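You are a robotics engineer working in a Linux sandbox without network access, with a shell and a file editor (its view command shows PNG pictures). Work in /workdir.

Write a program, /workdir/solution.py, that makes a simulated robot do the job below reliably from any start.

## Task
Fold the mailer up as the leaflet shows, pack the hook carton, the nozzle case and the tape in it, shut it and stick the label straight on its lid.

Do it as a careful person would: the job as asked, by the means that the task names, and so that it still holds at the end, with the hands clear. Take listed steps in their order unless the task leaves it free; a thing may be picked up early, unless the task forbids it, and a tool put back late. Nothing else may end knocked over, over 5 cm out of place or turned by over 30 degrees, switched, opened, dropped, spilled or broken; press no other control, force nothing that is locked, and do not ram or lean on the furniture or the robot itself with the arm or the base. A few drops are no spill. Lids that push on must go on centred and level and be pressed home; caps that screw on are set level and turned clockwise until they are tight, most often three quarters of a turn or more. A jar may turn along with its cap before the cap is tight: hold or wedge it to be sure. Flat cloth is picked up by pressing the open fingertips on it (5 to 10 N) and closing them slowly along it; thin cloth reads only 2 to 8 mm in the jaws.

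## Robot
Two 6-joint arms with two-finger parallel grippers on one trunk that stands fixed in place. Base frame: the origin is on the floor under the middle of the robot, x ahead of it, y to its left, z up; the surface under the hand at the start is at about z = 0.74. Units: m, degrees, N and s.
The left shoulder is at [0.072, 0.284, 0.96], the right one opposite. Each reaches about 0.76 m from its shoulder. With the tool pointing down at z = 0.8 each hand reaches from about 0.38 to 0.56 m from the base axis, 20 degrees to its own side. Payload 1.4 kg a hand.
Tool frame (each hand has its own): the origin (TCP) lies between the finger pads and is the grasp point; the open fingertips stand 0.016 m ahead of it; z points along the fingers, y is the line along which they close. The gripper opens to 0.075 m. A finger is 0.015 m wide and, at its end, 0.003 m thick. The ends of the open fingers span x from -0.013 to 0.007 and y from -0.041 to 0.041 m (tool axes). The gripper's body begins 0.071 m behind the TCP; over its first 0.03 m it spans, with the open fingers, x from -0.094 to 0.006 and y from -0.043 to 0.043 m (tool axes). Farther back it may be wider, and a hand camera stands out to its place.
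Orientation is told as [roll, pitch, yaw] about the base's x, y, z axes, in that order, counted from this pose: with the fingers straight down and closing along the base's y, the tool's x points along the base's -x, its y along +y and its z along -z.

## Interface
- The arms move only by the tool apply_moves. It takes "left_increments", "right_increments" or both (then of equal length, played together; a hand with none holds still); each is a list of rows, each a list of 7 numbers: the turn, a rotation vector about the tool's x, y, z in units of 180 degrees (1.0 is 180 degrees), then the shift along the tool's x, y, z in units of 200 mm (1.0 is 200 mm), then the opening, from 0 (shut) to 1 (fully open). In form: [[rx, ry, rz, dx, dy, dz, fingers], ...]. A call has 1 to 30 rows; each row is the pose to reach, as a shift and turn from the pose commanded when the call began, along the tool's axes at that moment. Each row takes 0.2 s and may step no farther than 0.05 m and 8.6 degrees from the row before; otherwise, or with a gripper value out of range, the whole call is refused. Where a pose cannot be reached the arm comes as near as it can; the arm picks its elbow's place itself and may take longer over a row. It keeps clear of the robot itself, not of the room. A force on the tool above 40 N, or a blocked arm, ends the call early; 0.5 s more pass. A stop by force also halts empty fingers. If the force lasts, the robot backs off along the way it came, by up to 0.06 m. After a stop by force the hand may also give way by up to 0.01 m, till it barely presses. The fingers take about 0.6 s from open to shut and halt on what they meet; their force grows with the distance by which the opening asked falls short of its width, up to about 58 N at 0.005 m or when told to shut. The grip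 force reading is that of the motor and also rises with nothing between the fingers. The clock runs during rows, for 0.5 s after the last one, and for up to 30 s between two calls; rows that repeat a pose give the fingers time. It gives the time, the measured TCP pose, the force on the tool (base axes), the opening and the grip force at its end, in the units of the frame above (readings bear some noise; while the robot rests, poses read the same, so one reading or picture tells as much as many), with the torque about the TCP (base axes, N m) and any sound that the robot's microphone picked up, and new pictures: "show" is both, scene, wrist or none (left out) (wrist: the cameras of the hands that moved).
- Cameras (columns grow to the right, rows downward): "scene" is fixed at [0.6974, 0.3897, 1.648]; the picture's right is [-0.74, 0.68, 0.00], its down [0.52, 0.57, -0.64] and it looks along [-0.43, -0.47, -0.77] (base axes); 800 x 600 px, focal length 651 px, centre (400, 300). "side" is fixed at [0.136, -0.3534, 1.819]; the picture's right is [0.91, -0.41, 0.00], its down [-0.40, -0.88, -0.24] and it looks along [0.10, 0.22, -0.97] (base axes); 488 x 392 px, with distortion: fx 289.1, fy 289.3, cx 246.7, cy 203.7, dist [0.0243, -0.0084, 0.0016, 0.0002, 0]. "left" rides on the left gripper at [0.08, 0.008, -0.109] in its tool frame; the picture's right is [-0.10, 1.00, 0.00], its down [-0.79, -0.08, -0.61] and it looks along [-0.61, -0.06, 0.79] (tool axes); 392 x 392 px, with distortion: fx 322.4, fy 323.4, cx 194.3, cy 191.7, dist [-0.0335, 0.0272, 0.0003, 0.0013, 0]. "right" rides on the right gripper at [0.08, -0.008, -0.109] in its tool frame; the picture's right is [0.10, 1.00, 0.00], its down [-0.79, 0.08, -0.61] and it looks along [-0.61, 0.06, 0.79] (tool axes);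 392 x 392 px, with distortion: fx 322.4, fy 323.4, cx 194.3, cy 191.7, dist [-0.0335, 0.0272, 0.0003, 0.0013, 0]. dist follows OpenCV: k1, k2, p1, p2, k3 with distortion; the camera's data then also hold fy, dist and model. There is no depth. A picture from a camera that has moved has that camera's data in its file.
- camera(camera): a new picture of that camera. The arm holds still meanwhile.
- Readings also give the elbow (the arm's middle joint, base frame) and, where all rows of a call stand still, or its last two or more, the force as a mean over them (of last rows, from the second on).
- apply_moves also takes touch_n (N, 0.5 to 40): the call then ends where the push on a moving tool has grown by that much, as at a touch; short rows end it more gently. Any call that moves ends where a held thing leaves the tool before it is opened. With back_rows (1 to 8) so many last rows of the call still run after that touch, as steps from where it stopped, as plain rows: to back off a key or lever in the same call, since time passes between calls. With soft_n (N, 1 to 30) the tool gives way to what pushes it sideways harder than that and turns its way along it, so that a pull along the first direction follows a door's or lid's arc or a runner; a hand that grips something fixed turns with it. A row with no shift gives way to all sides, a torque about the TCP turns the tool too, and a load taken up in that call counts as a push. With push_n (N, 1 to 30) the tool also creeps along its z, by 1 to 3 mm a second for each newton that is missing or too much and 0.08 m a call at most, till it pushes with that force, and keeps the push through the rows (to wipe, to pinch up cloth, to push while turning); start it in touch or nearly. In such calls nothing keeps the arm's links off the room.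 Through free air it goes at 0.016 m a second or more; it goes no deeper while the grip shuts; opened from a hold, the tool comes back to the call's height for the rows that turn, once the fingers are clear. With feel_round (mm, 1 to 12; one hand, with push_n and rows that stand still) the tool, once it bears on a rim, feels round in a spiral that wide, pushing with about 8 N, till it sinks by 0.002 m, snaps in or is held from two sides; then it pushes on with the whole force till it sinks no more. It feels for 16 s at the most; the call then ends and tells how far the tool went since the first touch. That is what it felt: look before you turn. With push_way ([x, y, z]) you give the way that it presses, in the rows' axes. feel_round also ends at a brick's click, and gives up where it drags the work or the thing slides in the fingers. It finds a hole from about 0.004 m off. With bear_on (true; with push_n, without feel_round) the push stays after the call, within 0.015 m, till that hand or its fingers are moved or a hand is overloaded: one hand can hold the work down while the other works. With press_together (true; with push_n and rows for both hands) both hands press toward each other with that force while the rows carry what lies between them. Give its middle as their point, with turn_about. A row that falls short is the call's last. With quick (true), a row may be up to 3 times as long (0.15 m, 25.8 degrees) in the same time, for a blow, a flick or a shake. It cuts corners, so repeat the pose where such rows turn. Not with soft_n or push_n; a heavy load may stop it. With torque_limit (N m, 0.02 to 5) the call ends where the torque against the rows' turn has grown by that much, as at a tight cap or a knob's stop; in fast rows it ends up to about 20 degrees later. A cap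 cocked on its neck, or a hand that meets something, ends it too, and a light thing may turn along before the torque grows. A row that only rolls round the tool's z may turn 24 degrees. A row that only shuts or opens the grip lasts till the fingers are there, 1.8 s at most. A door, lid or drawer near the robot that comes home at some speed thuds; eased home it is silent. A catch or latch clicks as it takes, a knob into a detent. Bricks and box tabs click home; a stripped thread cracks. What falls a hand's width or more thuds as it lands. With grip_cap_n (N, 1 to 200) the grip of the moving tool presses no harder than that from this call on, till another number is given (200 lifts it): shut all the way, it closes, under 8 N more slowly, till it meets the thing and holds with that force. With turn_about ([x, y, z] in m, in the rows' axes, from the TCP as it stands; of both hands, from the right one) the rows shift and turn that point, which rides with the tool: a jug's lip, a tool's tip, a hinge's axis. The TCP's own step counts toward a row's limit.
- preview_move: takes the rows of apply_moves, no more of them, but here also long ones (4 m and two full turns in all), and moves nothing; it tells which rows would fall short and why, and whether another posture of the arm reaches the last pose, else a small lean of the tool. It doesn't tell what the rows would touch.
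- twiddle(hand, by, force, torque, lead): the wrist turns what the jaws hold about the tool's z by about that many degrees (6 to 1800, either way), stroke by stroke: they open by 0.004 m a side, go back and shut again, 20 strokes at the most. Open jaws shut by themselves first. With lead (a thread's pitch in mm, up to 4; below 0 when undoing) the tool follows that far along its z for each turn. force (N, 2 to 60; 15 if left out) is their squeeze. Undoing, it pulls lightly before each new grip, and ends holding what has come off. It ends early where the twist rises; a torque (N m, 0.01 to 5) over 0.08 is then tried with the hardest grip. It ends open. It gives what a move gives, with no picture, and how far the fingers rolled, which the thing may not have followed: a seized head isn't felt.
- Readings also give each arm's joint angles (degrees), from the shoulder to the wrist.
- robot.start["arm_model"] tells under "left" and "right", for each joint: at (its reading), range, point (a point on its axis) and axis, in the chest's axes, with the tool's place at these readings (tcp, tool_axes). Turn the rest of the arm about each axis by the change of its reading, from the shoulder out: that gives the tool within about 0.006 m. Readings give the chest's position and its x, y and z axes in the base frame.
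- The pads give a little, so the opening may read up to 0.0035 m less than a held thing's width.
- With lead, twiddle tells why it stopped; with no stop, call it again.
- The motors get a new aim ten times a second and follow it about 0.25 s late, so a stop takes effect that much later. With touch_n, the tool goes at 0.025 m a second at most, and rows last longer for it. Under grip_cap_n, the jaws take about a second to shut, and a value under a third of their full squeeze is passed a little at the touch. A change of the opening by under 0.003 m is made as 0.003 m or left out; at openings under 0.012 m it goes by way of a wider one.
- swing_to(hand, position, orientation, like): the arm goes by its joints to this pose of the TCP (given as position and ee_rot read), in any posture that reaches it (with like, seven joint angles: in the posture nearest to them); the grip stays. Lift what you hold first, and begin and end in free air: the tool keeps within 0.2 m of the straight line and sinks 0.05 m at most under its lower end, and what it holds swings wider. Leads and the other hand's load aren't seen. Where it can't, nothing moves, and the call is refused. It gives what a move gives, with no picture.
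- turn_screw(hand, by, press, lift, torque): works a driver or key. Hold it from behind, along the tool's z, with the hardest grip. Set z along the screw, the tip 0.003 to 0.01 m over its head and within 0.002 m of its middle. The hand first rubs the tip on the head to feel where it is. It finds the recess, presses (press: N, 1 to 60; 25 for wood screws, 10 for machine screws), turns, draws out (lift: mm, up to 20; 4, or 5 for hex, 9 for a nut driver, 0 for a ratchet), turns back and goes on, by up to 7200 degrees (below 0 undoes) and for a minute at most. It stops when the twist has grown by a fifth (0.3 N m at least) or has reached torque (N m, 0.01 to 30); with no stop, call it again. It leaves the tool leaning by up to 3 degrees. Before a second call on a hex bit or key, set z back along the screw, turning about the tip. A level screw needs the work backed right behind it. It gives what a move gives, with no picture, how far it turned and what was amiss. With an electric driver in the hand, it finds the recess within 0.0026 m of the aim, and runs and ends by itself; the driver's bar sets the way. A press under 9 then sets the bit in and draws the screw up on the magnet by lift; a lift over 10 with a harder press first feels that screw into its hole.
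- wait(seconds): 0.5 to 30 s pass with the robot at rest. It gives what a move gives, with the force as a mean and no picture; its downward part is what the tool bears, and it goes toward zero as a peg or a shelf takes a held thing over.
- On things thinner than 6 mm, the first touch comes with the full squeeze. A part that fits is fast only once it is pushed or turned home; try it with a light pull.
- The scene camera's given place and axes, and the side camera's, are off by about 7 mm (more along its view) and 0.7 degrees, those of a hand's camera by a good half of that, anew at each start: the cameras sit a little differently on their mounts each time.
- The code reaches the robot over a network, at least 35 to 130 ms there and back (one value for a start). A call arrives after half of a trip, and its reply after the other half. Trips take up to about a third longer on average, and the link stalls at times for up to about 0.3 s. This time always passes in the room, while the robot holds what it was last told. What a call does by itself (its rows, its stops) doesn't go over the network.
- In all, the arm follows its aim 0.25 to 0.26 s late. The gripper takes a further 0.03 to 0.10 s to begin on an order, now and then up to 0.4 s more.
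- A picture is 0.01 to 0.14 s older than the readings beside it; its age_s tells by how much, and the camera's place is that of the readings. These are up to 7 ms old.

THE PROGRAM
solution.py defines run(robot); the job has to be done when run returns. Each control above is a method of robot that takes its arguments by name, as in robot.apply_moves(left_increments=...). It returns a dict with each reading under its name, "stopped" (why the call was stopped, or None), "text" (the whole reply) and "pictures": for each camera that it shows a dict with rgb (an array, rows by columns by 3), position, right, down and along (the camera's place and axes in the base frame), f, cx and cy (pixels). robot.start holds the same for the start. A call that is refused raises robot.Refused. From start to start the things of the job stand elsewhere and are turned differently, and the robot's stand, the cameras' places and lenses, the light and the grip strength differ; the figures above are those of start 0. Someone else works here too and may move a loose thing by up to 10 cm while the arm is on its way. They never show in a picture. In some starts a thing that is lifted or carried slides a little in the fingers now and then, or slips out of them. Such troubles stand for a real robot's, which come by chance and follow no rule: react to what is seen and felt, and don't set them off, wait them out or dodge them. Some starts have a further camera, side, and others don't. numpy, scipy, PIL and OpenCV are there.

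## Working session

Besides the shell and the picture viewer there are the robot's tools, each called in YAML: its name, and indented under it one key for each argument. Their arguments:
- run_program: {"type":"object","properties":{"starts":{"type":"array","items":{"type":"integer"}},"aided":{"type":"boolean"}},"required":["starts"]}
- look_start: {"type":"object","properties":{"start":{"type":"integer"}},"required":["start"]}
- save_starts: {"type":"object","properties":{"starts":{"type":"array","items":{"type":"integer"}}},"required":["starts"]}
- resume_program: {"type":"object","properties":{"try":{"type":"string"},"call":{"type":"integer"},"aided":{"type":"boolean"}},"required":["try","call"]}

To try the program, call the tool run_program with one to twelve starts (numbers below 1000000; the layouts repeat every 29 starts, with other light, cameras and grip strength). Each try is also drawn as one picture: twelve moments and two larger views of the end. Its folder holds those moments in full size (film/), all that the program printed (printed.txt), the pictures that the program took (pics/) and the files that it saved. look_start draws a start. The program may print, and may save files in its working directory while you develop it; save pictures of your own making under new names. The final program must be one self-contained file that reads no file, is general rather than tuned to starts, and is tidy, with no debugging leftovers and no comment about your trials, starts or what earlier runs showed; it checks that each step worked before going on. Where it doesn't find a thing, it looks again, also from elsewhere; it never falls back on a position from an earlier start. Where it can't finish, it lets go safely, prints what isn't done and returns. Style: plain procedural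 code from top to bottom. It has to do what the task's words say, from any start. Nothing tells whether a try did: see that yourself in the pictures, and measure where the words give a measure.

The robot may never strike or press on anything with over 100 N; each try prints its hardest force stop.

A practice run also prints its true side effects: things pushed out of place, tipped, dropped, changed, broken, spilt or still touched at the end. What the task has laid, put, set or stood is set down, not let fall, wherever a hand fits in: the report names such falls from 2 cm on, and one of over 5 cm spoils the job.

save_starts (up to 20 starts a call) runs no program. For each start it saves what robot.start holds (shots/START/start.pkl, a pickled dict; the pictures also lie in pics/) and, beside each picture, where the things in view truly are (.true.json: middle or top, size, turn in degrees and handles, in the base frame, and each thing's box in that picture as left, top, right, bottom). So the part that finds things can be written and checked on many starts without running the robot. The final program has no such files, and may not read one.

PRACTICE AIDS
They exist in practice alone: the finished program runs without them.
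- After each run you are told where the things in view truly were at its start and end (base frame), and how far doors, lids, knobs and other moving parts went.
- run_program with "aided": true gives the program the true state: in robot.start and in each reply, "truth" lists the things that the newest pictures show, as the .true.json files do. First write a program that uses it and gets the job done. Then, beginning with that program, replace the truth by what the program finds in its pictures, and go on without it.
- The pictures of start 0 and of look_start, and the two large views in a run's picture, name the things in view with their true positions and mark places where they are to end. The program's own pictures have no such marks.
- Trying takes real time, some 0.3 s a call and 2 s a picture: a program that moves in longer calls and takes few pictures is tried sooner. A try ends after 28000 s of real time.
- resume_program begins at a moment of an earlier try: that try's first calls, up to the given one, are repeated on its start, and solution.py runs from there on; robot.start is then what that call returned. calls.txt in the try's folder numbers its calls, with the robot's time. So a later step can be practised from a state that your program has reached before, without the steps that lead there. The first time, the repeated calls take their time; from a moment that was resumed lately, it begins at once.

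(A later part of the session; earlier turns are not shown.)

```bash
cd /workdir && cat src/c_frame.py src/d_model.py src/d_place.py
```

```text
# ---------------------------------------------------------------- poses in the mailer's frame

def stance(yaw=0.0, ahead=0.0, out=0.0):
    """Axes of the left tool in the mailer's frame.

    From pointing down with the camera toward the robot, it is turned about the vertical (90 puts the camera
    inward), leans outward and then points so far ahead.
    """
    return turn(Y, -ahead) @ turn(X, -out) @ turn(Z, yaw) @ DOWN


def at(hand, point, axes, opening=0.0, finger=0):
    """Waypoint that puts the fingertips (or with finger 1 or -1, that one's pad) at a point.

    Point and opening are in mm. All is told as for the left hand and mirrored for the right.
    """
    origin, frame = frame_of(S.pose)
    mirror = np.diag([1, SIGN[hand], 1])
    p = (np.array(point) - finger * opening / 2 * axes[:, 1]) / 1000 - axes @ TIP
    return origin + frame @ mirror @ p, frame @ mirror @ axes @ mirror, opening / 1000


def trace(hand, way, **options):
    """Take the fingertips along waypoints, each given as for at()."""
    return move({hand: [at(hand, *stop) for stop in way]}, **options)


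def polar(angle, along, above=0.0):
    """Level distance from a crease and height of a point on a panel that is folded up by this angle."""
    c, s = np.cos(np.radians(angle)), np.sin(np.radians(angle))
    return along * c - above * s, 1.5 + along * s + above * c




def lag(hand):
    """How far the fingertips are held back from where they were sent (mm, told as for the left hand)."""
    (p, R), (aim_p, aim_R) = where(hand), aim(hand)
    return frame_of(S.pose)[1].T @ (p + R @ TIP - aim_p - aim_R @ TIP) * 1000 * [1, SIGN[hand], 1]


def tip_height(hand):
    p, R = where(hand)
    return ((p + R @ TIP)[2] - TABLE) * 1000


def bear_down(force, *hands):
    """Lower or raise the hands till each presses down with about that force."""
    for _ in range(14):
        missing = {hand: force - S.last[hand + "_ft_force"][2] for hand in hands}
        if max(map(abs, missing.values())) < 2.5:
            break
        move({hand: [(aim(hand)[0] - Z * missing[hand] / STIFFNESS / 1000, aim(hand)[1], S.opening[hand])]
              for hand in hands}, step=0.005)


def hold(hand, u, v, axes):
    """Pin the card to the table with the fingertips."""
    travel({hand: at(hand, (u, v, 70), axes)})
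    trace(hand, [((u, v, 14), axes)])
    trace(hand, [((u, v, 3), axes)], step=0.006)
    bear_down(13, hand)


def feel_table(hand, stop):
    """Press a fingertip on the table at this stop, and tell how far over the stop the table is felt (mm)."""
    point, *rest = stop
    trace(hand, [(np.add(point, [0, 0, 12]), *rest)])
    trace(hand, [stop], step=0.005)
    start = tip_height(hand) - lag(hand)[2]
    bear_down(13, hand)
    return tip_height(hand) - start


def lift_edge(hand, u, v, length, top=48, opening=55):
    """Pry a flat side panel off the table: one pad pushes on its cut edge and takes it up briskly by friction.

    While the edge is on the pad it holds the fingers back, which tells that it came along.
    """
    def pad(out, z):
        return (u, v + out, z), stance(0, 3, 8), opening, 1

    trace(hand, [pad(10, 50)])
    for push in (14, 17, 11, 20):
        floor = feel_table(hand, pad(10, 0))
        trace(hand, [pad(9, floor - 0.5), pad(-push, floor - 0.5)], step=0.005)
        arc = [polar(angle, length) for angle in np.linspace(0, top, 4)[1:]]
        trace(hand, [pad(out - length - push, floor + z - 2.5) for out, z in arc], step=0.02)
        held = lag(hand)[1] > 6.5
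        print("lift: floor %.1f held %.1f" % (floor, lag(hand)[1]))
        trace(hand, [pad(12, 45)])
        if held:
            return
    raise Failed("a panel does not come off the table")


def pause(seconds):
    S.last = S.robot.wait(seconds=seconds)
# ---------------------------------------------------------------- the mailer as hinged panels

def both_sides(half):
    return half + [(u, -v) for u, v in half[::-1]]


# Each panel: the one it hangs on, the way from its crease to its end, how far out that crease lies, and its
# outline in the flat blank (mm). Side panels are given for the left and mirrored.
MIDDLE_PANELS = {
    "front": ("base", (-1, 0), 54, both_sides([(-54, 90), (-118.5, 90), (-118.5, 10), (-113, 8.5), (-109.5, 4)])),
    "back": ("base", (1, 0), 54, both_sides([(54, 90), (118.5, 90)])),
    "lid": ("back", (1, 0), 118.5, both_sides([(118.5, 82.5), (223, 82.5)])),
    "flap": ("lid", (1, 0), 223, both_sides([(223, 77.5), (263, 77.5), (272.6, 74.4), (279.5, 67.4), (282.8, 58)]))}
SIDE_PANELS = {
    "front ear": ("front", 90, [(-116.5, 90), (-114.8, 115.3), (-100.6, 139.5), (-60, 139.5), (-56, 90)]),
    "back ear": ("back", 90, [(56, 90), (60, 139.5), (100.6, 139.5), (114.8, 115.3), (116.5, 90)]),
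    "wing": ("lid", 82.5, [(120, 82.5), (127.4, 102.8), (135.4, 113.6), (148.6, 126.4), (165.3, 138), (196.8, 138),
                           (217, 82.5)]),
    "outer": ("base", 93.3, [(-55.1, 93.3), (-55.1, 158.4), (55.1, 158.4), (55.1, 93.3)]),
    "top": ("outer", 158.4, [(-51.2, 158.4), (-51.2, 165.1), (51.2, 165.1), (51.2, 158.4)]),
    "inner": ("top", 165.1, [(-51, 165.1), (-47.8, 227.3), (47.8, 227.3), (51, 165.1)])}
PANELS = {"base": (None, None, 0, both_sides([(-54, 93.3), (54, 93.3)])), **MIDDLE_PANELS}
for _hand in HANDS:
    for _name, (_parent, _crease, _outline) in SIDE_PANELS.items():
        PANELS[_hand + " " + _name] = (_parent if _parent in PANELS else _hand + " " + _parent, (0, SIGN[_hand]),
                                       _crease, [(u, v * SIGN[_hand]) for u, v in _outline[::SIGN[_hand]]])


def placings(folds):
    """For each panel the turn and shift (mm) that take it from the flat blank to its place in the mailer's frame."""
    placed = {"base": (np.eye(3), np.zeros(3))}
    for name, (parent, way, crease, _) in list(PANELS.items())[1:]:
        R, p = placed[parent]
        hinge = np.array([way[0] * crease, way[1] * crease, 1.5])
        fold = turn([way[1], -way[0], 0], folds.get(name, 0))
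        placed[name] = R @ fold, p + R @ (hinge - fold @ hinge)
    return placed


def grip(panel, folds, uv, slant, opening=0.0):
    """Stop that pinches a left panel at a point of the flat blank.

    Seen on the flat blank, the hand comes from the left, or by the slant from the lid's side.
    """
    R, p = placings(folds)[panel]
    back = R @ [np.sin(np.radians(slant)), np.cos(np.radians(slant)), 0]
    return R @ np.r_[uv, 1.5] + p, np.column_stack([np.cross(R[:, 2], back), -R[:, 2], -back]), opening


# ---------------------------------------------------------------- room on the table

# What the mailer and the hands take up low over the table in each part of the job (u, v in mm).
FOOTPRINTS = {
    "flat": [(-120, -140), (-55, -228), (55, -228), (120, -201), (197, -138), (283, -70), (283, 70), (197, 138),
             (55, 228), (-55, 228), (-120, 140)],
    "walls": [(-120, -207), (-55, -228), (55, -228), (55, 228), (-55, 228), (-120, 180)],
    "right side": [(-90, -130), (-15, -250), (45, -250), (55, 228), (-55, 228)],
    "left side": [(-180, 215), (-45, 310), (45, 310), (180, 270), (60, -130), (-60, -130)],
    "wings": [(-60, -110), (60, -110), (75, 300), (15, 300), (-180, 110)],
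    "box": [(-60, -100), (60, -100), (60, 180), (-180, 180)]}


def free_y(footprint, spots, low, high):
    """The y, near the present one, at which a footprint clears the tray and the feeder at each (x, yaw)."""
    corners = np.array(FOOTPRINTS[footprint]) / 1000
    edge = np.linspace(corners, np.roll(corners, -1, 0), 8).reshape(-1, 2)
    points = np.vstack([edge @ turn(Z, yaw)[:2, :2].T + [x, 0] for x, yaw in spots])

    def merit(y):
        gap = min(-cv2.pointPolygonTest(np.float32(outline), (x, v + y), True) for outline in S.obstacles for x, v in points)
        return min(gap, 0.035) - 0.05 * abs(y - S.pose[1])

    return max(np.arange(low, high + 0.001, 0.005), key=merit)


def drag_blank(goal):
    """Slide the flat blank to a new pose under both hands' fingertips."""
    start, axes = S.pose, stance(-90, 5, 15)
    along = {hand: np.clip(370 - 1000 * at(hand, (0, 115, 0), axes)[0][0], -75, 85) for hand in HANDS}
    travel({hand: at(hand, (along[hand], 115, 70), axes) for hand in HANDS})
    move({hand: [at(hand, (along[hand], 115, 14), axes)] for hand in HANDS}, step=0.01)
    bear_down(12, *HANDS)
    rep("down")
    goal = goal + np.r_[0.012 * unit(goal[:2] - start[:2]), 0]
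    for S.pose in np.linspace(start, goal, int(np.abs((goal - start) / [0.04, 0.04, 8]).max()) + 2)[1:]:
        ways = {}
        for hand in HANDS:
            p, R, _ = at(hand, (along[hand], 115, 0), axes)
            ways[hand] = [(np.r_[p[:2], aim(hand)[0][2]], R, 0)]
        move(ways, step=0.01, swing=3)
        rep("dragged")
        bear_down(12, *HANDS)
    move({hand: [(aim(hand)[0] + Z * 0.02, aim(hand)[1], 0), at(hand, (along[hand], 115, 90), axes)] for hand in HANDS}, step=0.02)
    travel({hand: park_pose(hand) for hand in HANDS})
```

```bash
cd /workdir && cat src/d_see.py src/e_walls.py
```

```text
# ---------------------------------------------------------------- seeing the mailer

HINGES = list(PANELS)[1:]
Edges = namedtuple("Edges", "panel flat pixels out free weight")


def panel_tables():
    """A map of the flat blank that tells the panel at each mm, and points along all panels' outlines."""
    flat, marks = np.full((440, 500), -1, np.int8), []
    for index, (*_, outline) in enumerate(PANELS.values()):
        corners = np.array(outline, float)
        cv2.fillPoly(flat, [np.int32((corners + [130, 250])[:, ::-1] * 16)], index, shift=4)
        sense = np.sign(cv2.contourArea(np.float32(corners), oriented=True))
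        for a, b in zip(corners, np.roll(corners, -1, 0)):
            count, along = int(np.linalg.norm(b - a) / 5), unit(b - a)
            marks += [(index, *(a + (b - a) * (k + 0.5) / count), 1.5, sense * along[1], -sense * along[0], 0)
                      for k in range(count)]
    marks = np.array(marks)
    return flat, np.int32(marks[:, 0]), marks[:, 1:4], marks[:, 4:]


FLAT_MAP, MARK_PANEL, MARK_AT, MARK_OUT = panel_tables()


def panels_at(state):
    """Turn and shift (mm) of each panel, from the mailer's x, y, z, roll, pitch and yaw and its folds."""
    axes = turn(Z, state[5]) @ turn([state[3], state[4], 0], 1)
    R, p = map(np.array, zip(*placings(dict(zip(HINGES, state[6:]))).values()))
    return axes @ R, p @ axes.T + state[:3] + [0, 0, TABLE * 1000]


def first_hit(panels, eye, targets):
    """For the ray to each target: how far before it the first panel lies (mm), and the target's height over that."""
    R, p = panels
    start, end = np.einsum("pi,pij->pj", eye - p, R)[:, None], (targets - p[:, None]) @ R
    part = (1.5 - start[..., 2]) / (end[..., 2] - start[..., 2] + 1e-9)
    u, v = (np.clip(start[..., k] + part * (end[..., k] - start[..., k]) + shift + 0.5, 0, size - 1).astype(int)
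            for k, shift, size in zip((0, 1), (130, 250), FLAT_MAP.shape))
    part = np.where((FLAT_MAP[u, v] == np.arange(len(R))[:, None]) & (part > 0), part, np.inf)
    height = np.abs(end[part.argmin(0), np.arange(len(targets)), 2] - 1.5)
    return (1 - part.min(0)) * np.linalg.norm(targets - eye, axis=1), height


def block(xs, ys, zs):
    return np.array([(x, y, z) for x in xs for y in ys for z in zs]) / 1000


def robot_mask(view):
    """Where in the picture the arms may hide something."""
    mask = np.zeros(view.rgb.shape[:2], np.uint8)
    for hand, (p, R, opening) in view.hands.items():
        half = opening * 500
        parts = [np.vstack([block((-8, 8), (s * half - s, s * (half + 4)), [17]),
                            block((-38, 8), (s * half - s, s * (half + 13)), [-16]),
                            block((-64, 8), (s * half - s, s * (half + 25)), [-45, -70])]) for s in (1, -1)]
        parts.append(block((-96, 10), (-52, 52), (-105, -60)))
        if hand != view.name:
            parts += [block((-75, -13), (-31, 31), (-205, -100)), block((-10, 98), (-18, 18), (-135, -102))]
            chain = arm_chain(hand, joints(hand, p, R))[0]
            for centre in np.vstack([np.linspace(a, b, 6) for a, b in zip(chain, chain[1:])]):
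                depth = (centre - view.camera.p) @ view.camera.R[:, 2]
                if depth > 0.08 and view.name not in HANDS:
                    cv2.circle(mask, np.int32(project(view.camera, centre)).tolist(), int(0.048 * view.camera.focal[0] / depth), 1, -1)
        for part in parts:
            points = part @ R.T + p
            points = points[(points - view.camera.p) @ view.camera.R[:, 2] > 0.01]
            if len(points) > 2:
                cv2.fillConvexPoly(mask, cv2.convexHull(np.int32(project(view.camera, points))), 1)
    return cv2.dilate(mask, np.ones((7, 7) if view.name in HANDS else (5, 5), np.uint8)) > 0


def layers(view):
    """The picture's warmth and brightness, blank where the arms are."""
    smooth = cv2.GaussianBlur(np.float32(view.rgb), (0, 0), 0.7)
    smooth[robot_mask(view)] = np.nan
    return np.dstack([smooth[..., 0] - smooth[..., 2], smooth.mean(-1)])


def seen_edges(camera, panels, marks):
    """Those marks that lie on an outline of the card as this camera sees it."""
    panel, eye = MARK_PANEL[marks], camera.p * 1000
    R, p = panels[0][panel], panels[1][panel]
    points, outward = np.einsum("nij,nj->ni", R, MARK_AT[marks]) + p, np.einsum("nij,nj->ni", R, MARK_OUT[marks])
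    rays, along = points - eye, np.cross(outward, R[:, :, 2])
    face = -np.sign((outward * rays).sum(1) * (R[:, :, 2] * rays).sum(1))[:, None]
    points += 1.5 * face * R[:, :, 2]
    aside = np.cross(along, rays)
    aside *= np.sign((aside * (outward + face * R[:, :, 2])).sum(1, keepdims=True)) / np.linalg.norm(aside, axis=1)[:, None]
    before, height = first_hit(panels, eye, np.vstack([points - aside, points + 2.5 * aside]))
    (inside, outside), (own, gap) = before.reshape(2, -1), height.reshape(2, -1)
    free = np.isinf(outside)
    pixels = project(camera, points / 1000)
    step = project(camera, (points + along) / 1000) - pixels
    length = np.linalg.norm(step, axis=1) + 1e-9
    out = np.c_[-step[:, 1], step[:, 0]] / length[:, None]
    out *= np.sign(((project(camera, (points + aside) / 1000) - pixels) * out).sum(1, keepdims=True))
    keep = ((inside < 0) | (own < 2.6)) & (free | (outside < 0) & (gap > 5)) & (rays @ camera.R[:, 2] > 40)
    edges = Edges(panel, MARK_AT[marks] + 1.5 * face * Z, pixels, out, free, np.minimum(1, length * 1.5))
    return Edges(*(field[keep] for field in edges))


def find_edges(picture, edges, span):
    """Search across each edge for so many pixels: where the card ends, and how clearly (0 to 1; nan where hidden)."""
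    if not len(edges.pixels):
        return np.zeros(0), np.zeros(0)
    offsets, along = np.arange(-span - 3, span + 3.01, 0.5), edges.out[:, ::-1] * [-1, 1]
    line = edges.pixels[:, None] + offsets[:, None] * edges.out[:, None]
    warm, light = np.mean([cv2.remap(picture, np.float32(line + k * along[:, None]), None, cv2.INTER_LINEAR,
                                     borderValue=(np.nan,) * 4) for k in (-1.5, 0, 1.5)], 0).transpose(2, 0, 1)
    card = np.clip((warm / (light + 10) - 0.22) / 0.15, 0, 1)
    ending = (warm[:, 4:-8] - warm[:, 8:-4]) / (0.14 * light[:, :-12] + 5) * card[:, :-12] * (1 - 0.7 * card[:, 12:])
    shading = np.abs(np.log((light[:, 4:-8] + 10) / (light[:, 8:-4] + 10))) / 0.1 * card[:, :-12] * card[:, 12:]
    response = np.maximum(ending, np.tanh(shading / 1.5) * np.where(edges.free, 0.6, 1)[:, None])
    hidden = np.isnan(response[:, len(offsets) // 2 - 6])
    shift, strength = peak(np.nan_to_num(response) * (1 - 0.2 * (offsets[6:-6] / span) ** 2), offsets[6:-6])
    return shift, np.where(hidden, np.nan, np.clip(strength, 0, 1))


def agreement(cameras, pictures, state, marks, span=2):
    """How many of the marks' edges the pictures show, less a share of those that they ought to show."""
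    panels, total = panels_at(state), 0
    for camera, picture in zip(cameras, pictures):
        edges = seen_edges(camera, panels, marks)
        total += np.nansum(edges.weight * (find_edges(picture, edges, span)[1] - np.where(edges.free, 0.45, 0.35)))
    return total


def fit_mailer(views, guess, doubt):
    """The mailer's state that puts its edges on those in the pictures, from a guess and its doubt.

    Each camera may be a little off. Gives the state, how uncertain it is and the share of its outline that was found.
    """
    pictures, count, marks = [layers(view) for view in views], len(guess), np.arange(len(MARK_AT))
    sizes = np.concatenate([doubt] + [[2] * 3 + [0.5] * 3 if view.name in HANDS else [1] * 3 + [0.03] * 3 for view in views])
    x = np.zeros(len(sizes))

    def cameras(x):
        return [nudged(view.camera, change) for view, change in zip(views, x[count:].reshape(-1, 6))]

    def settle(x, reach):
        panels, matches, shares = panels_at(guess + x[:count]), [], np.zeros(2)
        for camera, picture in zip(cameras(x), pictures):
            edges = seen_edges(camera, panels, marks)
            scale = camera.focal[0] / max(200, np.linalg.norm(panels[1][0] - camera.p * 1000))
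            span = max(2, round(reach * scale))
            shift, strength = find_edges(picture, edges, span)
            use = (strength > 0.4) & (edges.free | (reach < 7))
            noise = np.hypot(0.4, np.where(edges.free, 0.5, 1.2) * scale) + (span - 2) / 4
            matches.append((edges.panel[use], edges.flat[use], (edges.pixels + shift[:, None] * edges.out)[use],
                            (edges.out * (np.sqrt(strength * edges.weight) / noise)[:, None])[use]))
            shares += (edges.free & use).sum(), (edges.free & ~np.isnan(strength)).sum()

        def misses(x):
            R, p = panels_at(guess + x[:count])
            return np.concatenate([
                ((project(camera, (np.einsum("nij,nj->ni", R[panel], flat) + p[panel]) / 1000) - found) * out).sum(1)
                for camera, (panel, flat, found, out) in zip(cameras(x), matches)])

        return *robust_steps(misses, x, np.diag(4 / sizes ** 2), 1.0, 2), shares[0] / max(shares[1], 40)

    def scan(x, hinge):
        index, below = 6 + HINGES.index(hinge), {hinge}
        for name, (parent, *_) in PANELS.items():
            below |= {name} if parent in below else set()
        moved = marks[np.isin(MARK_PANEL, [list(PANELS).index(name) for name in below])]
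        changes = np.arange(-2.5 * doubt[index], 2.5 * doubt[index], 1 if hinge in ("back", "lid") else 2)
        moved, views_now, trial = moved[::1 + len(moved) // 150], cameras(x), np.tile(x, (len(changes), 1))
        trial[:, index] = changes
        merit = [agreement(views_now, pictures, guess + row[:count], moved) for row in trial]
        return trial[np.argmax(merit - 1.5 * (changes / doubt[index]) ** 2)]

    for reach in (24, 16, 10, 6, 4):
        if reach < 3 * doubt[0]:
            x, *_ = settle(x, reach)
    for hinge in HINGES:
        if doubt[6 + HINGES.index(hinge)] > 4:
            x = scan(x, hinge)
    for reach in (5, 3, 2, 2):
        x, covariance, share = settle(x, reach)
    S.cameras = cameras(x)
    return guess + x[:count], 2 * np.sqrt(np.diag(covariance))[:count], share


# ---------------------------------------------------------------- front and back wall

def ear_grip(wall, angle, bend, slant, opening=0.0, back=0.0):
    """Stop that pinches the ear of the front or back wall, the hand slanting toward the wall's upper edge."""
    s = 1 if wall == "back" else -1
    uv = np.array([92 * s, 113]) + back * turn(Z, -s * slant)[:2, 1]
    return grip("left %s ear" % wall, {wall: angle, "left %s ear" % wall: bend}, uv, s * slant, opening)


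def carry(hand, way, **options):
    """Go through (mailer's pose, stop) pairs, taking the mailer along."""
    waypoints = []
    for pose, stop in way:
        S.pose = np.array(pose, float)
        waypoints.append(at(hand, *stop))
    move({hand: waypoints}, **options)


def park(hand):
    go(hand, *park_pose(hand), step=0.045)


def take_ear(wall, slant):
    """Pry the right ear of a flat wall off the table and pinch it."""
    u = 78 if wall == "back" else -78
    pin = stance(-90, 5 if wall == "back" else 15, 20)
    hold("left", u, 55, pin)
    locate("right")
    lift_edge("right", u, 139.5, 49.5)
    point, axes, _ = ear_grip(wall, 0, 45, slant)
    trace("right", [(point + [0, 55, 35], axes, 34), (point + [0, 52, 0], axes, 34)])
    trace("right", [(point, axes, 34)], step=0.015)
    trace("right", [(point, axes, 0)], rest=3)
    trace("left", [((u, 55, 70), pin)])
    park("left")


def raise_back_wall(y):
    trace("right", [ear_grip("back", angle, 50, 0) for angle in (0, 15, 30, 42, 54)], step=0.015)
    carry("right", [((0.35, y, -15), ear_grip("back", 54, 50, 0))], step=0.015)
    pause(2)
    trace("right", [ear_grip("back", 40, 45, 0), ear_grip("back", 26, 34, 0)], step=0.015)
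    trace("right", [ear_grip("back", 26, 34, 0, 20)], rest=2)
    locate("left")
    park("left")
    trace("right", [ear_grip("back", 24, 40, 40, 20)])
    trace("right", [ear_grip("back", 24, 40, 40)], rest=3)
    way = [((x, y, yaw), ear_grip("back", angle, bend, 40)) for angle, bend, x, yaw in [
        (40, 48, 0.35, -12), (60, 40, 0.36, -8), (80, 20, 0.38, -4), (100, 0, 0.39, 0), (120, -8, 0.39, 0),
        (135, -12, 0.39, 0), (143, -13, 0.39, 0)]]
    carry("right", way, step=0.015)
    pause(3)
    carry("right", way[:2:-1] + [((0.435, y, 14 + 70 * y), ear_grip("back", 86, 10, 40))], step=0.015)
    trace("right", [ear_grip("back", 86, 10, 40, 25)], rest=3)
    trace("right", [ear_grip("back", 86, 10, 40, 25, 55)])
    trace("right", [((20, 190, 110), stance(0, 3, 8), 55)])
    locate("left", "right")


def raise_front_wall(y):
    way = [((x, y, yaw + 50 * y), ear_grip("front", angle, bend, 45)) for angle, bend, x, yaw in [
        (30, 45, 0.43, 14), (60, 30, 0.41, 14), (80, 15, 0.39, 14), (100, 3, 0.37, 14), (120, -6, 0.35, 18)]]
    carry("right", way, step=0.015)
    pause(5)
    carry("right", [way[-2], ((0.39, y, 0), ear_grip("front", 92, 15, 45))], step=0.015)
    locate("left")
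    take_front_wall("left")
    let_go("right", 25, 55)
    trace("right", [((-60, 190, 130), stance(0, 3, 25), 25)])
```

```bash
cd /workdir && cat src/f_sides.py src/g_pack.py
```

```text
# ---------------------------------------------------------------- ears and side walls

def let_go(hand, opening, back):
    """Take the load off, open the jaws so wide and draw them back so far (mm)."""
    p, R = where(hand)
    go(hand, p, R)
    go(hand, p, R, opening / 1000, rest=2, grip_cap_n=200)
    go(hand, p - R[:, 2] * back / 1000, R)


def turned(hand, point, axis, angle):
    """Waypoint that turns the hand about a line of the mailer's frame."""
    origin, frame = frame_of(S.pose)
    centre, spin, (p, R) = origin + frame @ point / 1000, turn(frame @ axis, angle), aim(hand)
    return centre + spin @ (p - centre), spin @ R, S.opening[hand]


def tilt_front_wall(hand, angle):
    move({hand: [turned(hand, [-54, 0, 1.5], Y, angle - S.folds["front"])]}, swing=3)
    S.folds["front"] = angle


def shift_mailer(hand, pose):
    """Slide the mailer, which this hand holds, to a new pose."""
    p, R = where(hand)
    go(hand, p, R)
    spin = turn(Z, pose[2] - S.pose[2])
    go(hand, frame_of(pose)[0] + spin @ (p - frame_of(S.pose)[0]), spin @ R, step=0.015, swing=4)
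    S.pose = np.array(pose, float)
    go(hand, *where(hand))


def take_front_wall(hand):
    angle = S.folds["front"]
    ahead, z = polar(angle, 46.5)
    point, axes = np.array([-54 - ahead, 60, z]), stance(-90, 90 - angle, 26)
    trace(hand, [(point - 60 * axes[:, 2] + [0, 0, 50], axes, 45), (point - 50 * axes[:, 2], axes, 45)])
    trace(hand, [(point, axes, 45)], step=0.02)
    trace(hand, [(point, axes, 0)], rest=3)


def insist(hand, stop, most=30):
    """Make up for what the arm gives under a springy load at this stop."""
    for _ in range(2):
        extra = -lag(hand)
        trace(hand, [(stop[0] + extra * min(1, most / np.linalg.norm(extra)), *stop[1:])], step=0.01)


EAR_STANCES = {"back": {0: (0, 0, 52), 45: (5, 5, 56), 80: (20, 32, 48), 105: (22, 48, 30), 138: (15, 48, 28)},
               "front": {0: (-45, 20, 20), 45: (0, 25, 35), 90: (-15, 28, 35), 138: (-60, 10, 45)}}


def fold_ear(hand, wall, peak=146):
    """Push an ear round from behind with the shut fingertips, so far that it springs back to square.

    They slide toward the ear's end meanwhile, so that their friction keeps the wall drawn upright.
    """
    def stop(bend, along, off=5):
        R, p = placings({wall: upright, "left %s ear" % wall: bend})["left %s ear" % wall]
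        stances = EAR_STANCES[wall]
        angles = [np.interp(bend, list(stances), column) for column in zip(*stances.values())]
        return R @ [85 if wall == "back" else -83, 90 + along, -off] + p, stance(*angles), 0

    upright = S.folds[wall] if wall == "front" else (S.folds[wall] + 85) / 2
    first = min(S.folds["%s %s ear" % (hand, wall)], 60)
    point, axes, _ = stop(first, 30, off=22)
    trace(hand, [(point + [0, 40, 70], axes), (point + [0, 35, 5], axes), (point, axes)])
    way = [stop(bend, np.interp(bend, [0, 70, peak], [32, 28, 40])) for bend in np.linspace(first, peak, 10)]
    trace(hand, way, step=0.015)
    insist(hand, way[-1])
    pause(3)
    trace(hand, [stop(125, 43), stop(105, 48), stop(90, 52), stop(70, 45, off=14)], step=0.015)
    point, axes, _ = stop(70, 45, off=14)
    trace(hand, [(point + [0, 45, 60], axes)])


def on_inner_wall(outer, roll, along, u=0.0):
    """Point on the outer face of the left inner wall, so far from its crease."""
    R, p = placings({"left outer": outer, "left top": roll / 2, "left inner": roll / 2})["left inner"]
    return R @ [u, 165.1 + along, 0] + p


def leaning(out, ahead):
    """Axes of a tool that points ahead and keeps its pads level along u."""
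    return turn(X, -out) @ stance(0, ahead)


def raise_side(hand):
    """Take the flat side panel up by its cut edge and crease its outer wall, which springs half way back."""
    def edge(out, z):
        return (0, 227.3 + out, z), stance(0, 3, 8), 55, 1

    def face(outer, roll, along, out, ahead, opening):
        return on_inner_wall(outer, roll, along) + [0, 0, floor - 1], leaning(out, ahead), opening, 1

    trace(hand, [((20, 220, 130), stance(0, 3, 25), 55), edge(10, 50)])
    floor = feel_table(hand, edge(10, 0))
    trace(hand, [edge(9, floor - 0.5), edge(-14, floor - 0.5)], step=0.005)
    trace(hand, [face(3, 10, 48, 8, 3, 55), face(8, 20, 48, 12, 3, 55), face(15, 25, 48, 20, 3, 55)], step=0.02)
    rep("edge", hand)
    trace(hand, [face(30, 30, 48, 35, 10, 55), face(45, 30, 48, 40, 15, 50), face(60, 30, 48, 40, 20, 45),
                 face(75, 30, 48, 40, 25, 45), face(90, 35, 48, 40, 25, 45)], step=0.02)
    trace(hand, [face(60, 20, 48, 40, 20, 45), face(30, 10, 55, 45, 15, 55), face(25, 0, 90, 45, 15, 55)], step=0.02)


def pinch_ears(hand):
    """Stand the back wall up by its ear, then take both ears of this side where their ends meet.

    A light pinch that slides down them draws the back wall the rest of the way.
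    """
    def on_ear(angle, v, opening, back=0):
        R, p = placings({"back": angle})["back"]
        axes = turn(Y, 90 - angle) @ leaning(0, 44)
        return R @ [81, v, 23] + p - back * axes[:, 2], axes, opening

    axes, angle = leaning(0, 40), S.folds["back"]
    trace(hand, [((0, 190, 170), leaning(20, 25), 28), ((-5, 94, 130), leaning(0, 30), 28)])
    if angle < 80:
        trace(hand, [on_ear(angle, 94, 28, 60)])
        trace(hand, [on_ear(angle, 94, 28)], step=0.02)
        trace(hand, [on_ear(angle, 91, 0)], rest=3)
        trace(hand, [on_ear(a, 90, 0) for a in np.linspace(angle, 92, 5)[1:]])
        trace(hand, [on_ear(88, 92, 28)], rest=2)
        locate()
    else:
        trace(hand, [((14, 94, 80), axes, 28)])
    trace(hand, [((11, 93, 22), axes, 28)], step=0.015)
    trace(hand, [((11, 90, 22), axes, 0)], rest=6, grip_cap_n=8)
    level = where(hand)[0][2] - (86.5 - S.folds["back"]) / 900
    for _ in range(6):
        missing = where(hand)[0][2] - level
        if missing < 0.001:
            break
        go(hand, aim(hand)[0] - Z * (missing + 0.001), aim(hand)[1], step=0.004)
        rep("   step", hand)
    locate()
    go(hand, *aim(hand), rest=3, grip_cap_n=200)
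    bear_down(18, hand)


def roll_side(hand):
    """Roll the side wall over the ears and squeeze it. A light pinch that slides down then draws the tabs home."""
    def face(outer, roll, out, ahead, opening):
        axes = leaning(out, ahead)
        return on_inner_wall(outer, roll, 45, -10) + 3 * axes[:, 1], axes, opening, -1

    axes = leaning(0, 28)
    trace(hand, [((-10, 235, 110), leaning(40, 15), 0), ((-10, 230, 60), leaning(50, 15), 0)])
    trace(hand, [face(25, 5, 50, 15, 0), face(45, 15, 50, 15, 0), face(70, 20, 45, 20, 0), face(90, 35, 35, 28, 0),
                 face(90, 60, 20, 28, 0), face(90, 85, 0, 28, 10)], step=0.02)
    trace(hand, [((-10, 42, 72), axes, 70, -1)], rest=1)
    trace(hand, [((-10, v, z), axes, opening, -1) for v, z, opening in ((43, 58, 68), (49, 43, 56))], step=0.008)
    trace(hand, [((-8, v, z), axes, opening, -1) for v, z, opening in ((59, 31, 42), (73, 22, 26))], step=0.008)
    trace(hand, [((-8, 90, 24), axes, 0)], rest=3)
    trace(hand, [((-8, 90, 22), axes, 0)], rest=3, grip_cap_n=10)
    trace(hand, [((-8, 90, 2), axes, 0)], step=0.004)
    clicked = "click" in S.last["text"]
    peek("slid", hand, hand)
    return clicked


def hold_side(hand):
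    """Pinch the finished side wall, the hand leaning well back out of the other one's way."""
    axes = leaning(0, 44)
    trace(hand, [((-5, 90, 20), leaning(0, 28), 24)], rest=2, grip_cap_n=200)
    trace(hand, [((8, 90, 22), axes, 24)])
    trace(hand, [((8, 90, 22), axes, 0)], rest=3)
    bear_down(18, hand)


def prepare_side(hand):
    locate(hand)
    fold_ear(hand, "back")
    locate(hand)
    fold_ear(hand, "front")
    locate(hand)
    raise_side(hand)
    locate(hand)

# ---------------------------------------------------------------- packing

# Length and width of each thing, and where along v it goes (mm).
GOODS = {"hook carton": (75, 48, 52), "nozzle case": (62, 40, 1), "tape": (49, 49, -52)}


def choose_grasp(name, centre, yaw):
    """Hand's yaw and lean for a thing, and whether it is taken by its ends."""
    heading = np.degrees(np.arctan2(centre[1] + 0.3, centre[0] - 0.06))
    yaws = [heading + k for k in (0, 20, -20, 40, -40, 65, -65, 90, -90)] if name == "tape" else [yaw, yaw + 180]
    choices = [(y, lean, False) for lean in (32, 36, 40, 44) for y in yaws]
    if name == "nozzle case":
        choices += [(y + 90, lean, True) for lean in (32, 36, 40) for y in yaws]
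    for hand_yaw, lean, by_ends in choices:
        R = turn(Z, hand_yaw) @ stance(0, lean)
        if all(room("right", *read_pose("right", centre + Z * up + 0.004 * R[:, 2] - R @ TIP, R)) > 3 for up in (0, 0.05)):
            return hand_yaw, lean, by_ends
    raise Failed("the %s is out of reach" % name)


def pick(name, centre, yaw):
    """Take a thing gently by two sides and lift it."""
    hand_yaw, lean, by_ends = choose_grasp(name, centre, yaw)
    width = GOODS[name][0 if by_ends else 1] / 1000
    R, opening = turn(Z, hand_yaw) @ stance(0, lean), min(JAW, width + 0.022)
    p = centre + turn(Z, hand_yaw) @ [0.004, 0, -0.002] - R @ TIP
    move({"right": [(p + Z * 0.05 - 0.04 * R[:, 2], R, opening), (p + Z * 0.025, R, opening)]})
    go("right", p, R, step=0.008)
    go("right", p, R, 0, rest=6, grip_cap_n=12)
    rep("gripped", "right"); print("grip", S.last["right_grip_force"], hand_yaw, lean, by_ends)
    go("right", p + Z * 0.05, R, step=0.015, holding=True)
    return lean, by_ends


def put_in(name, lean, by_ends):
    """Set the held thing on the mailer's floor. Beside a wall the hand leans away from it."""
    v, width = -GOODS[name][2], GOODS[name][0 if by_ends else 1]
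    axes = stance(-90, 0, lean) if by_ends else leaning(-v / 4.7, lean)
    u, z = 0 if by_ends else lean * 1.3 - 33, 14
    p, R = aim("right")
    move({"right": [(np.r_[p[:2] - 0.1 * unit(p[:2] - [0.06, -0.3]), TABLE + 0.13], R, 0),
                    at("right", (u - 12, v * 0.6, 110), axes)]}, holding=True)
    trace("right", [((u, v * 0.7, 60), axes), ((u, v, 25), axes)], step=0.015, holding=True)
    trace("right", [((u, v, z), axes)], step=0.005)
    rep("down", "right")
    trace("right", [((u, v, z), axes, width + 6)], rest=2)
    trace("right", [((u, v, 32), axes, width + 6)], step=0.008)
    trace("right", [((u - 3, v * 0.7, 60), axes, width + 6), ((u - 15, v * 0.6, 115), axes, width + 6)])
```

```bash
cd /workdir && cat src/h_lid.py src/i_label.py src/z_run.py
```

```text
# ---------------------------------------------------------------- the lid

def on_lid(lid, flap, u, v):
    """Point on the outer face of the lid or its flap, from its place on the flat blank."""
    R, p = placings({"back": 90, "lid": lid, "flap": flap})["lid" if u < 223 else "flap"]
    return R @ [u, v, 0] + p


def take_side(hand):
    """Pinch a finished side wall from above and bear down on it."""
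    axes = leaning(0, 48)
    travel({hand: at(hand, (-32, 135, 110), leaning(15, 30), 26)})
    trace(hand, [((-26, 90, 84), leaning(0, 44), 26)])
    trace(hand, [((-14, 90, 48), axes, 26)], step=0.015)
    trace(hand, [((-14, 90, 48), axes, 0)], rest=3, grip_cap_n=200)
    bear_down(18, hand)


def leave_side(hand):
    let_go(hand, 26, 0)
    trace(hand, [((-26, 90, 82), leaning(0, 44), 26), ((-32, 135, 110), leaning(15, 30), 26)], step=0.025)


def crease_flap():
    """Pinch the flap and fold it right over, so that it springs back to about square.

    The lid is tipped back meanwhile, as the hand cannot point upward.
    """
    def stop(lid, flap, opening=0, back=0):
        point, axes, _ = grip("flap", {"back": 90, "lid": lid, "flap": flap}, (254, 50), 35)
        return point - back * axes[:, 2], axes @ turn(Z, 180), opening

    lid = S.folds["back"] + S.folds["lid"] - 90
    travel({"right": at("right", *stop(lid, 0, 45, 60))})
    trace("right", [stop(lid, 0, 45)], step=0.02)
    trace("right", [stop(lid, 0)], rest=3, grip_cap_n=200)
    trace("right", [stop(-15, 30), stop(-30, 70), stop(-44, 110), stop(-53, 135), stop(-54, 140)], swing=5)
    peek("peak", "scene", *HANDS)
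    pause(4)
    trace("right", [stop(-44, 115), stop(-25, 90), stop(0, 80)], swing=5)
    trace("right", [stop(0, 80, 24)], rest=2)
    trace("right", [stop(-4, 80, 24, 55)])


def crease_wing(hand):
    """Pinch a wing and fold it square; it springs half way back."""
    def stop(bend, opening, back=0):
        point, axes, _ = grip("left wing", {"back": 90, "lid": lid, "left wing": bend}, (176, 120), 22)
        return point - back * axes[:, 2], axes, opening

    lid = S.folds["back"] + S.folds["lid"] - 90
    travel({hand: at(hand, *stop(5, 56, 50))})
    trace(hand, [stop(2, 56)], step=0.02)
    trace(hand, [stop(2, 0)], rest=3, grip_cap_n=200)
    trace(hand, [stop(bend, 0) for bend in np.linspace(2, 96, 8)], rest=6)
    trace(hand, [stop(72, 0), stop(52, 0)])
    trace(hand, [stop(52, 24)], rest=2)
    trace(hand, [stop(52, 24, 45)])


def flatten_wing(hand, gap):
    """Push a creased wing in with one finger and squeeze it toward the lid, so that it springs back to square."""
    def stop(v, opening, off=1):
        return R @ [168, v, -off] + p, axes, opening, 1

    folds = {"back": 90, "lid": S.folds["back"] + S.folds["lid"] - 90}
    R, p = placings(folds)["lid"]
    axes = grip("left wing", folds, (176, 120), 22)[1]
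    travel({hand: at(hand, *stop(142, 34, 9))})
    trace(hand, [stop(84, 34, 9), stop(68, 32, 4), stop(59, 28)], step=0.012)
    trace(hand, [stop(58, gap)], rest=6)
    peek("squeezed", "scene", hand)
    trace(hand, [stop(60, 30), stop(74, 36, 4), stop(125, 36, 7)], step=0.015)


def astride(lid, flap, ahead, along=42, slack=0):
    """Stop with the near fingertip on the flap, so far from its crease, and the far finger on the lid."""
    axes = stance(-90, ahead, 0) @ turn(Y, -np.interp(lid + flap, [70, 150], [35, 15]))
    front, ridge = on_lid(lid, flap, 223 + along, 0), on_lid(lid, 0, 222.9, 0)
    down = on_lid(lid, 0, 221.9, 0) - ridge
    back = ridge + down * ((front - ridge) @ axes[:, 2]) / (down @ axes[:, 2]) * (ahead < lid)
    return front, axes, (back - front) @ axes[:, 1] + slack, -1


def on_ridge(lid, u, ahead, opening, down=0):
    """Stop with the far finger's tip on the lid."""
    return on_lid(lid, 0, u, 0) - [0, 0, down], stance(-90, ahead, 0) @ turn(Y, -15), opening, 1


def shut_lid(hand):
    """Hold the flap folded under between the jaws, swing the lid down, let the flap out and press the lid home."""
    lid = S.folds["back"] + S.folds["lid"] - 90
    point, *rest = astride(lid, S.folds["flap"], 0, slack=10)
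    travel({hand: at(hand, point + [0, 110, 15], stance(-90, 0, 42), *rest[1:])})
    trace(hand, [(point + [0, 0, 12], *rest)], step=0.02)
    for state in ((lid + 8, 90, -3, 42, 7), (lid + 12, 102, -6, 42, 4), (8, 115, -3), (14, 118, 20), (27, 118, 34), (40, 118, 44), (52, 118, 46), (63, 118, 46, 38)):
        trace(hand, [astride(*state)], step=0.008, swing=5)
        peek("%d %d" % state[:2], "scene", hand)
    for state in ((68, 203, 30, 45, 2), (72, 203, 12, 45, 2), (90, 203, 5, 45, 6)):
        trace(hand, [on_ridge(*state)], step=0.008, swing=5)
        peek("%d %d" % (state[0], state[2]), "scene", hand)
    pause(2)
    trace(hand, [on_ridge(90, 203, 5, 45, -12)], step=0.003)
    trace(hand, [on_ridge(90, 203, 5, 45, -70)], step=0.015)


# ---------------------------------------------------------------- the label

FEEDER = 75  # height of the label on it, mm
LID = 67.5


def label_grip(dip, slant, u, v, z, opening=0.0, roll=0.0):
    """Stop for the lower pad, with the jaws over and under the label's near edge.

    The hand slants in from the left, and the plane between its jaws dips toward the label's far edge.
    """
    axes = turn(X, roll) @ turn(Y, dip) @ turn(Z, -slant) @ np.column_stack([-Y, -Z, X])
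    return np.array([u, v, z], float), axes, opening, 1


def on_corner(dip, back=0):
    """Place along u and height of the pinch when the label's near strip is bent up by the dip."""
    out, z = polar(dip, 17 + back)
    return -15 - out, z - 1.5


def take_label(dip, slant):
    """Scoop up the label's free left corner, pinch it and peel the label off sideways."""
    opening, (u, z) = np.interp(dip, [35, 65], [26, 42]), on_corner(dip)
    under = min(-36, -43.5 + 8 / np.tan(np.radians(dip)))
    travel({"left": at("left", *label_grip(dip, slant, -62, 44, FEEDER + 40, opening))})
    trace("left", [label_grip(dip, slant, -62, 44, FEEDER - 8, opening)], step=0.015)
    trace("left", [label_grip(dip, slant, under, 40, FEEDER - 8, opening)], step=0.008)
    lab("under", "left")
    trace("left", [label_grip(dip, slant, under, 40, FEEDER - 2, opening),
                   label_grip(dip, slant, u, 40, FEEDER + z, opening)], step=0.005)
    lab("up", "left")
    trace("left", [label_grip(dip, slant, u, 40, FEEDER + z)], rest=3, grip_cap_n=200)
    lab("shut", "left")
    way = []
    for roll, line in ((8, 28), (16, 25), (24, 15), (24, -10), (24, -50), (24, -150)):
        point = [0, line, FEEDER] + turn(X, roll) @ [u, 40 - line, z]
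        way.append(label_grip(dip, slant, *point, roll=roll))
    trace("left", way, step=0.005, swing=3, holding=True)
    lab("off", "left", "scene")


def lay_label(dip, slant):
    """Lay the label on the lid, pin its far edge with the right hand and draw the lower finger out."""
    (u, z), (out, up) = on_corner(dip), on_corner(dip, 40)
    travel({"left": at("left", *label_grip(dip, slant, u, 20, LID + 90))})
    trace("left", [label_grip(dip, slant, u, 20, LID + z + 1)], step=0.008, holding=True)
    lab("laid", "scene")
    axes = stance(0, 10, 22)
    travel({"right": at("right", (32, 50, 110), axes, 0)})
    trace("right", [((32, 40, LID + 8), axes)], step=0.012)
    trace("right", [((32, 40, LID - 2), axes)], step=0.004)
    bear_down(12, "right")
    lab("pinned", "scene")
    trace("left", [label_grip(dip, slant, u, 20, LID + z + 1, 12)], rest=3)
    trace("left", [label_grip(dip, slant, out, 20, LID + up + 1, 12)], step=0.005)
    lab("free", "scene")
    trace("left", [label_grip(dip, slant, out, 60, LID + 80, 12)])
    park("left")


def press_label():
    """Dab the label down all over, from its far edge to its near one; wiping would drag the box along."""
    axes, depth = stance(0, 10, 10), LID - lag("right")[2]
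    way = [((32, 40, LID + 12), axes)]
    for u, columns in ((32, 1), (0, -1), (-30, 1)):
        for v in (60, 40, 20, 0, -20)[::columns]:
            way += [((u, v, z), axes) for z in (LID + 8, depth, depth, depth, LID + 8)]
    trace("right", way, step=0.02)
    trace("right", [((-40, 60, LID + 70), axes)])


def choose_scoop():
    """Dip and slant at which the left hand reaches the label with its wrist clear of the robot's platform."""
    def fits(dip, slant):
        for u, z, roll in ((-62, -8, 0), (-30, 10, 0), (-30, 80, 24)):
            p, R, _ = at("left", *label_grip(dip, slant, u, 40, FEEDER + z, 30, roll))
            body = p + np.array([[-0.044, 0, -0.09], [-0.044, 0, -0.16], [-0.044, 0, -0.2]]) @ R.T
            clear = np.linalg.norm(np.maximum(np.abs(body - [0, 0, 0.82]) - [0.15, 0.432, 0.03], 0), axis=1).min()
            if room("left", *read_pose("left", p, R)) < 3 or clear < 0.07:
                return False
        return True

    for dip in (35, 45, 30, 55, 65):
        for slant in (20, 25, 30, 15, 10):
            if fits(dip, slant):
                return dip, slant
    raise Failed("the label is out of reach")


# ---------------------------------------------------------------- the job

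def raise_walls():
    take_ear("back", 0)
    y = free_y("walls", [(0.35, -15), (0.435, 14), (0.35, 18)], -0.12, 0.09)
    raise_back_wall(y)
    take_ear("front", 45)
    raise_front_wall(y)


def prepare_sides():
    tilt_front_wall("left", 82)
    shift_mailer("left", (0.39, free_y("right side", [(0.39, 0)], -0.09, 0.12), 0))
    bear_down(18, "left")
    prepare_side("right")
    shift_mailer("left", (0.39, free_y("left side", [(0.39, 0)], -0.15, 0.06), 0))
    locate("right")
    take_front_wall("right")
    let_go("left", 45, 70)
    bear_down(18, "right")
    prepare_side("left")


def lock_sides():
    tilt_front_wall("right", 90)
    locate("left")
    pinch_ears("left")
    let_go("right", 45, 70)
    locate("right")
    if not roll_side("right"):
        raise Failed("the right wall does not lock")
    hold_side("right")
    let_go("left", 28, 80)
    locate("left")
    if not roll_side("left"):
        raise Failed("the left wall does not lock")
    for hand in HANDS:
        let_go(hand, 30, 80)
    locate(*HANDS)
    move({hand: [park_pose(hand)] for hand in HANDS})


def pack():
    for name in GOODS:
        centre, yaw = find_thing(name)
        lean, by_ends = pick(name, centre, yaw)
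        put_in(name, lean, by_ends)
        locate("right")
        show_items()
    park("right")


def crease_lid():
    take_side("left")
    shift_mailer("left", (0.45, free_y("box", [(0.45, 0)], -0.09, 0.02), 0))
    bear_down(22, "left")
    locate("right")
    crease_flap()
    shift_mailer("left", (0.41, free_y("wings", [(0.41, 0)], -0.06, 0.05), 0))
    bear_down(18, "left")
    locate("right")
    crease_wing("right")
    locate("right")
    flatten_wing("right", 12)
    locate("right")
    take_side("right")
    leave_side("left")
    shift_mailer("right", (0.41, free_y("wings", [(0.41, 0)], -0.15, 0.05), 0))
    bear_down(18, "right")
    locate("left")
    crease_wing("left")
    locate("left")
    flatten_wing("left", 14)
    locate("left")


def close():
    shift_mailer("right", (0.422, np.clip(S.pose[1], -0.1, -0.03), 0))
    leave_side("right")
    locate(*HANDS)
    travel({"left": park_pose("left")})
    shut_lid("right")
    locate(*HANDS)


def label():
    box, S.pose = S.pose, find_label()
    dip, slant = choose_scoop()
    print("scoop", dip, slant)
    take_label(dip, slant)
    S.pose = box
    lay_label(30, slant)
    press_label()
    lab("end", "right", "scene")
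    park("right")
```

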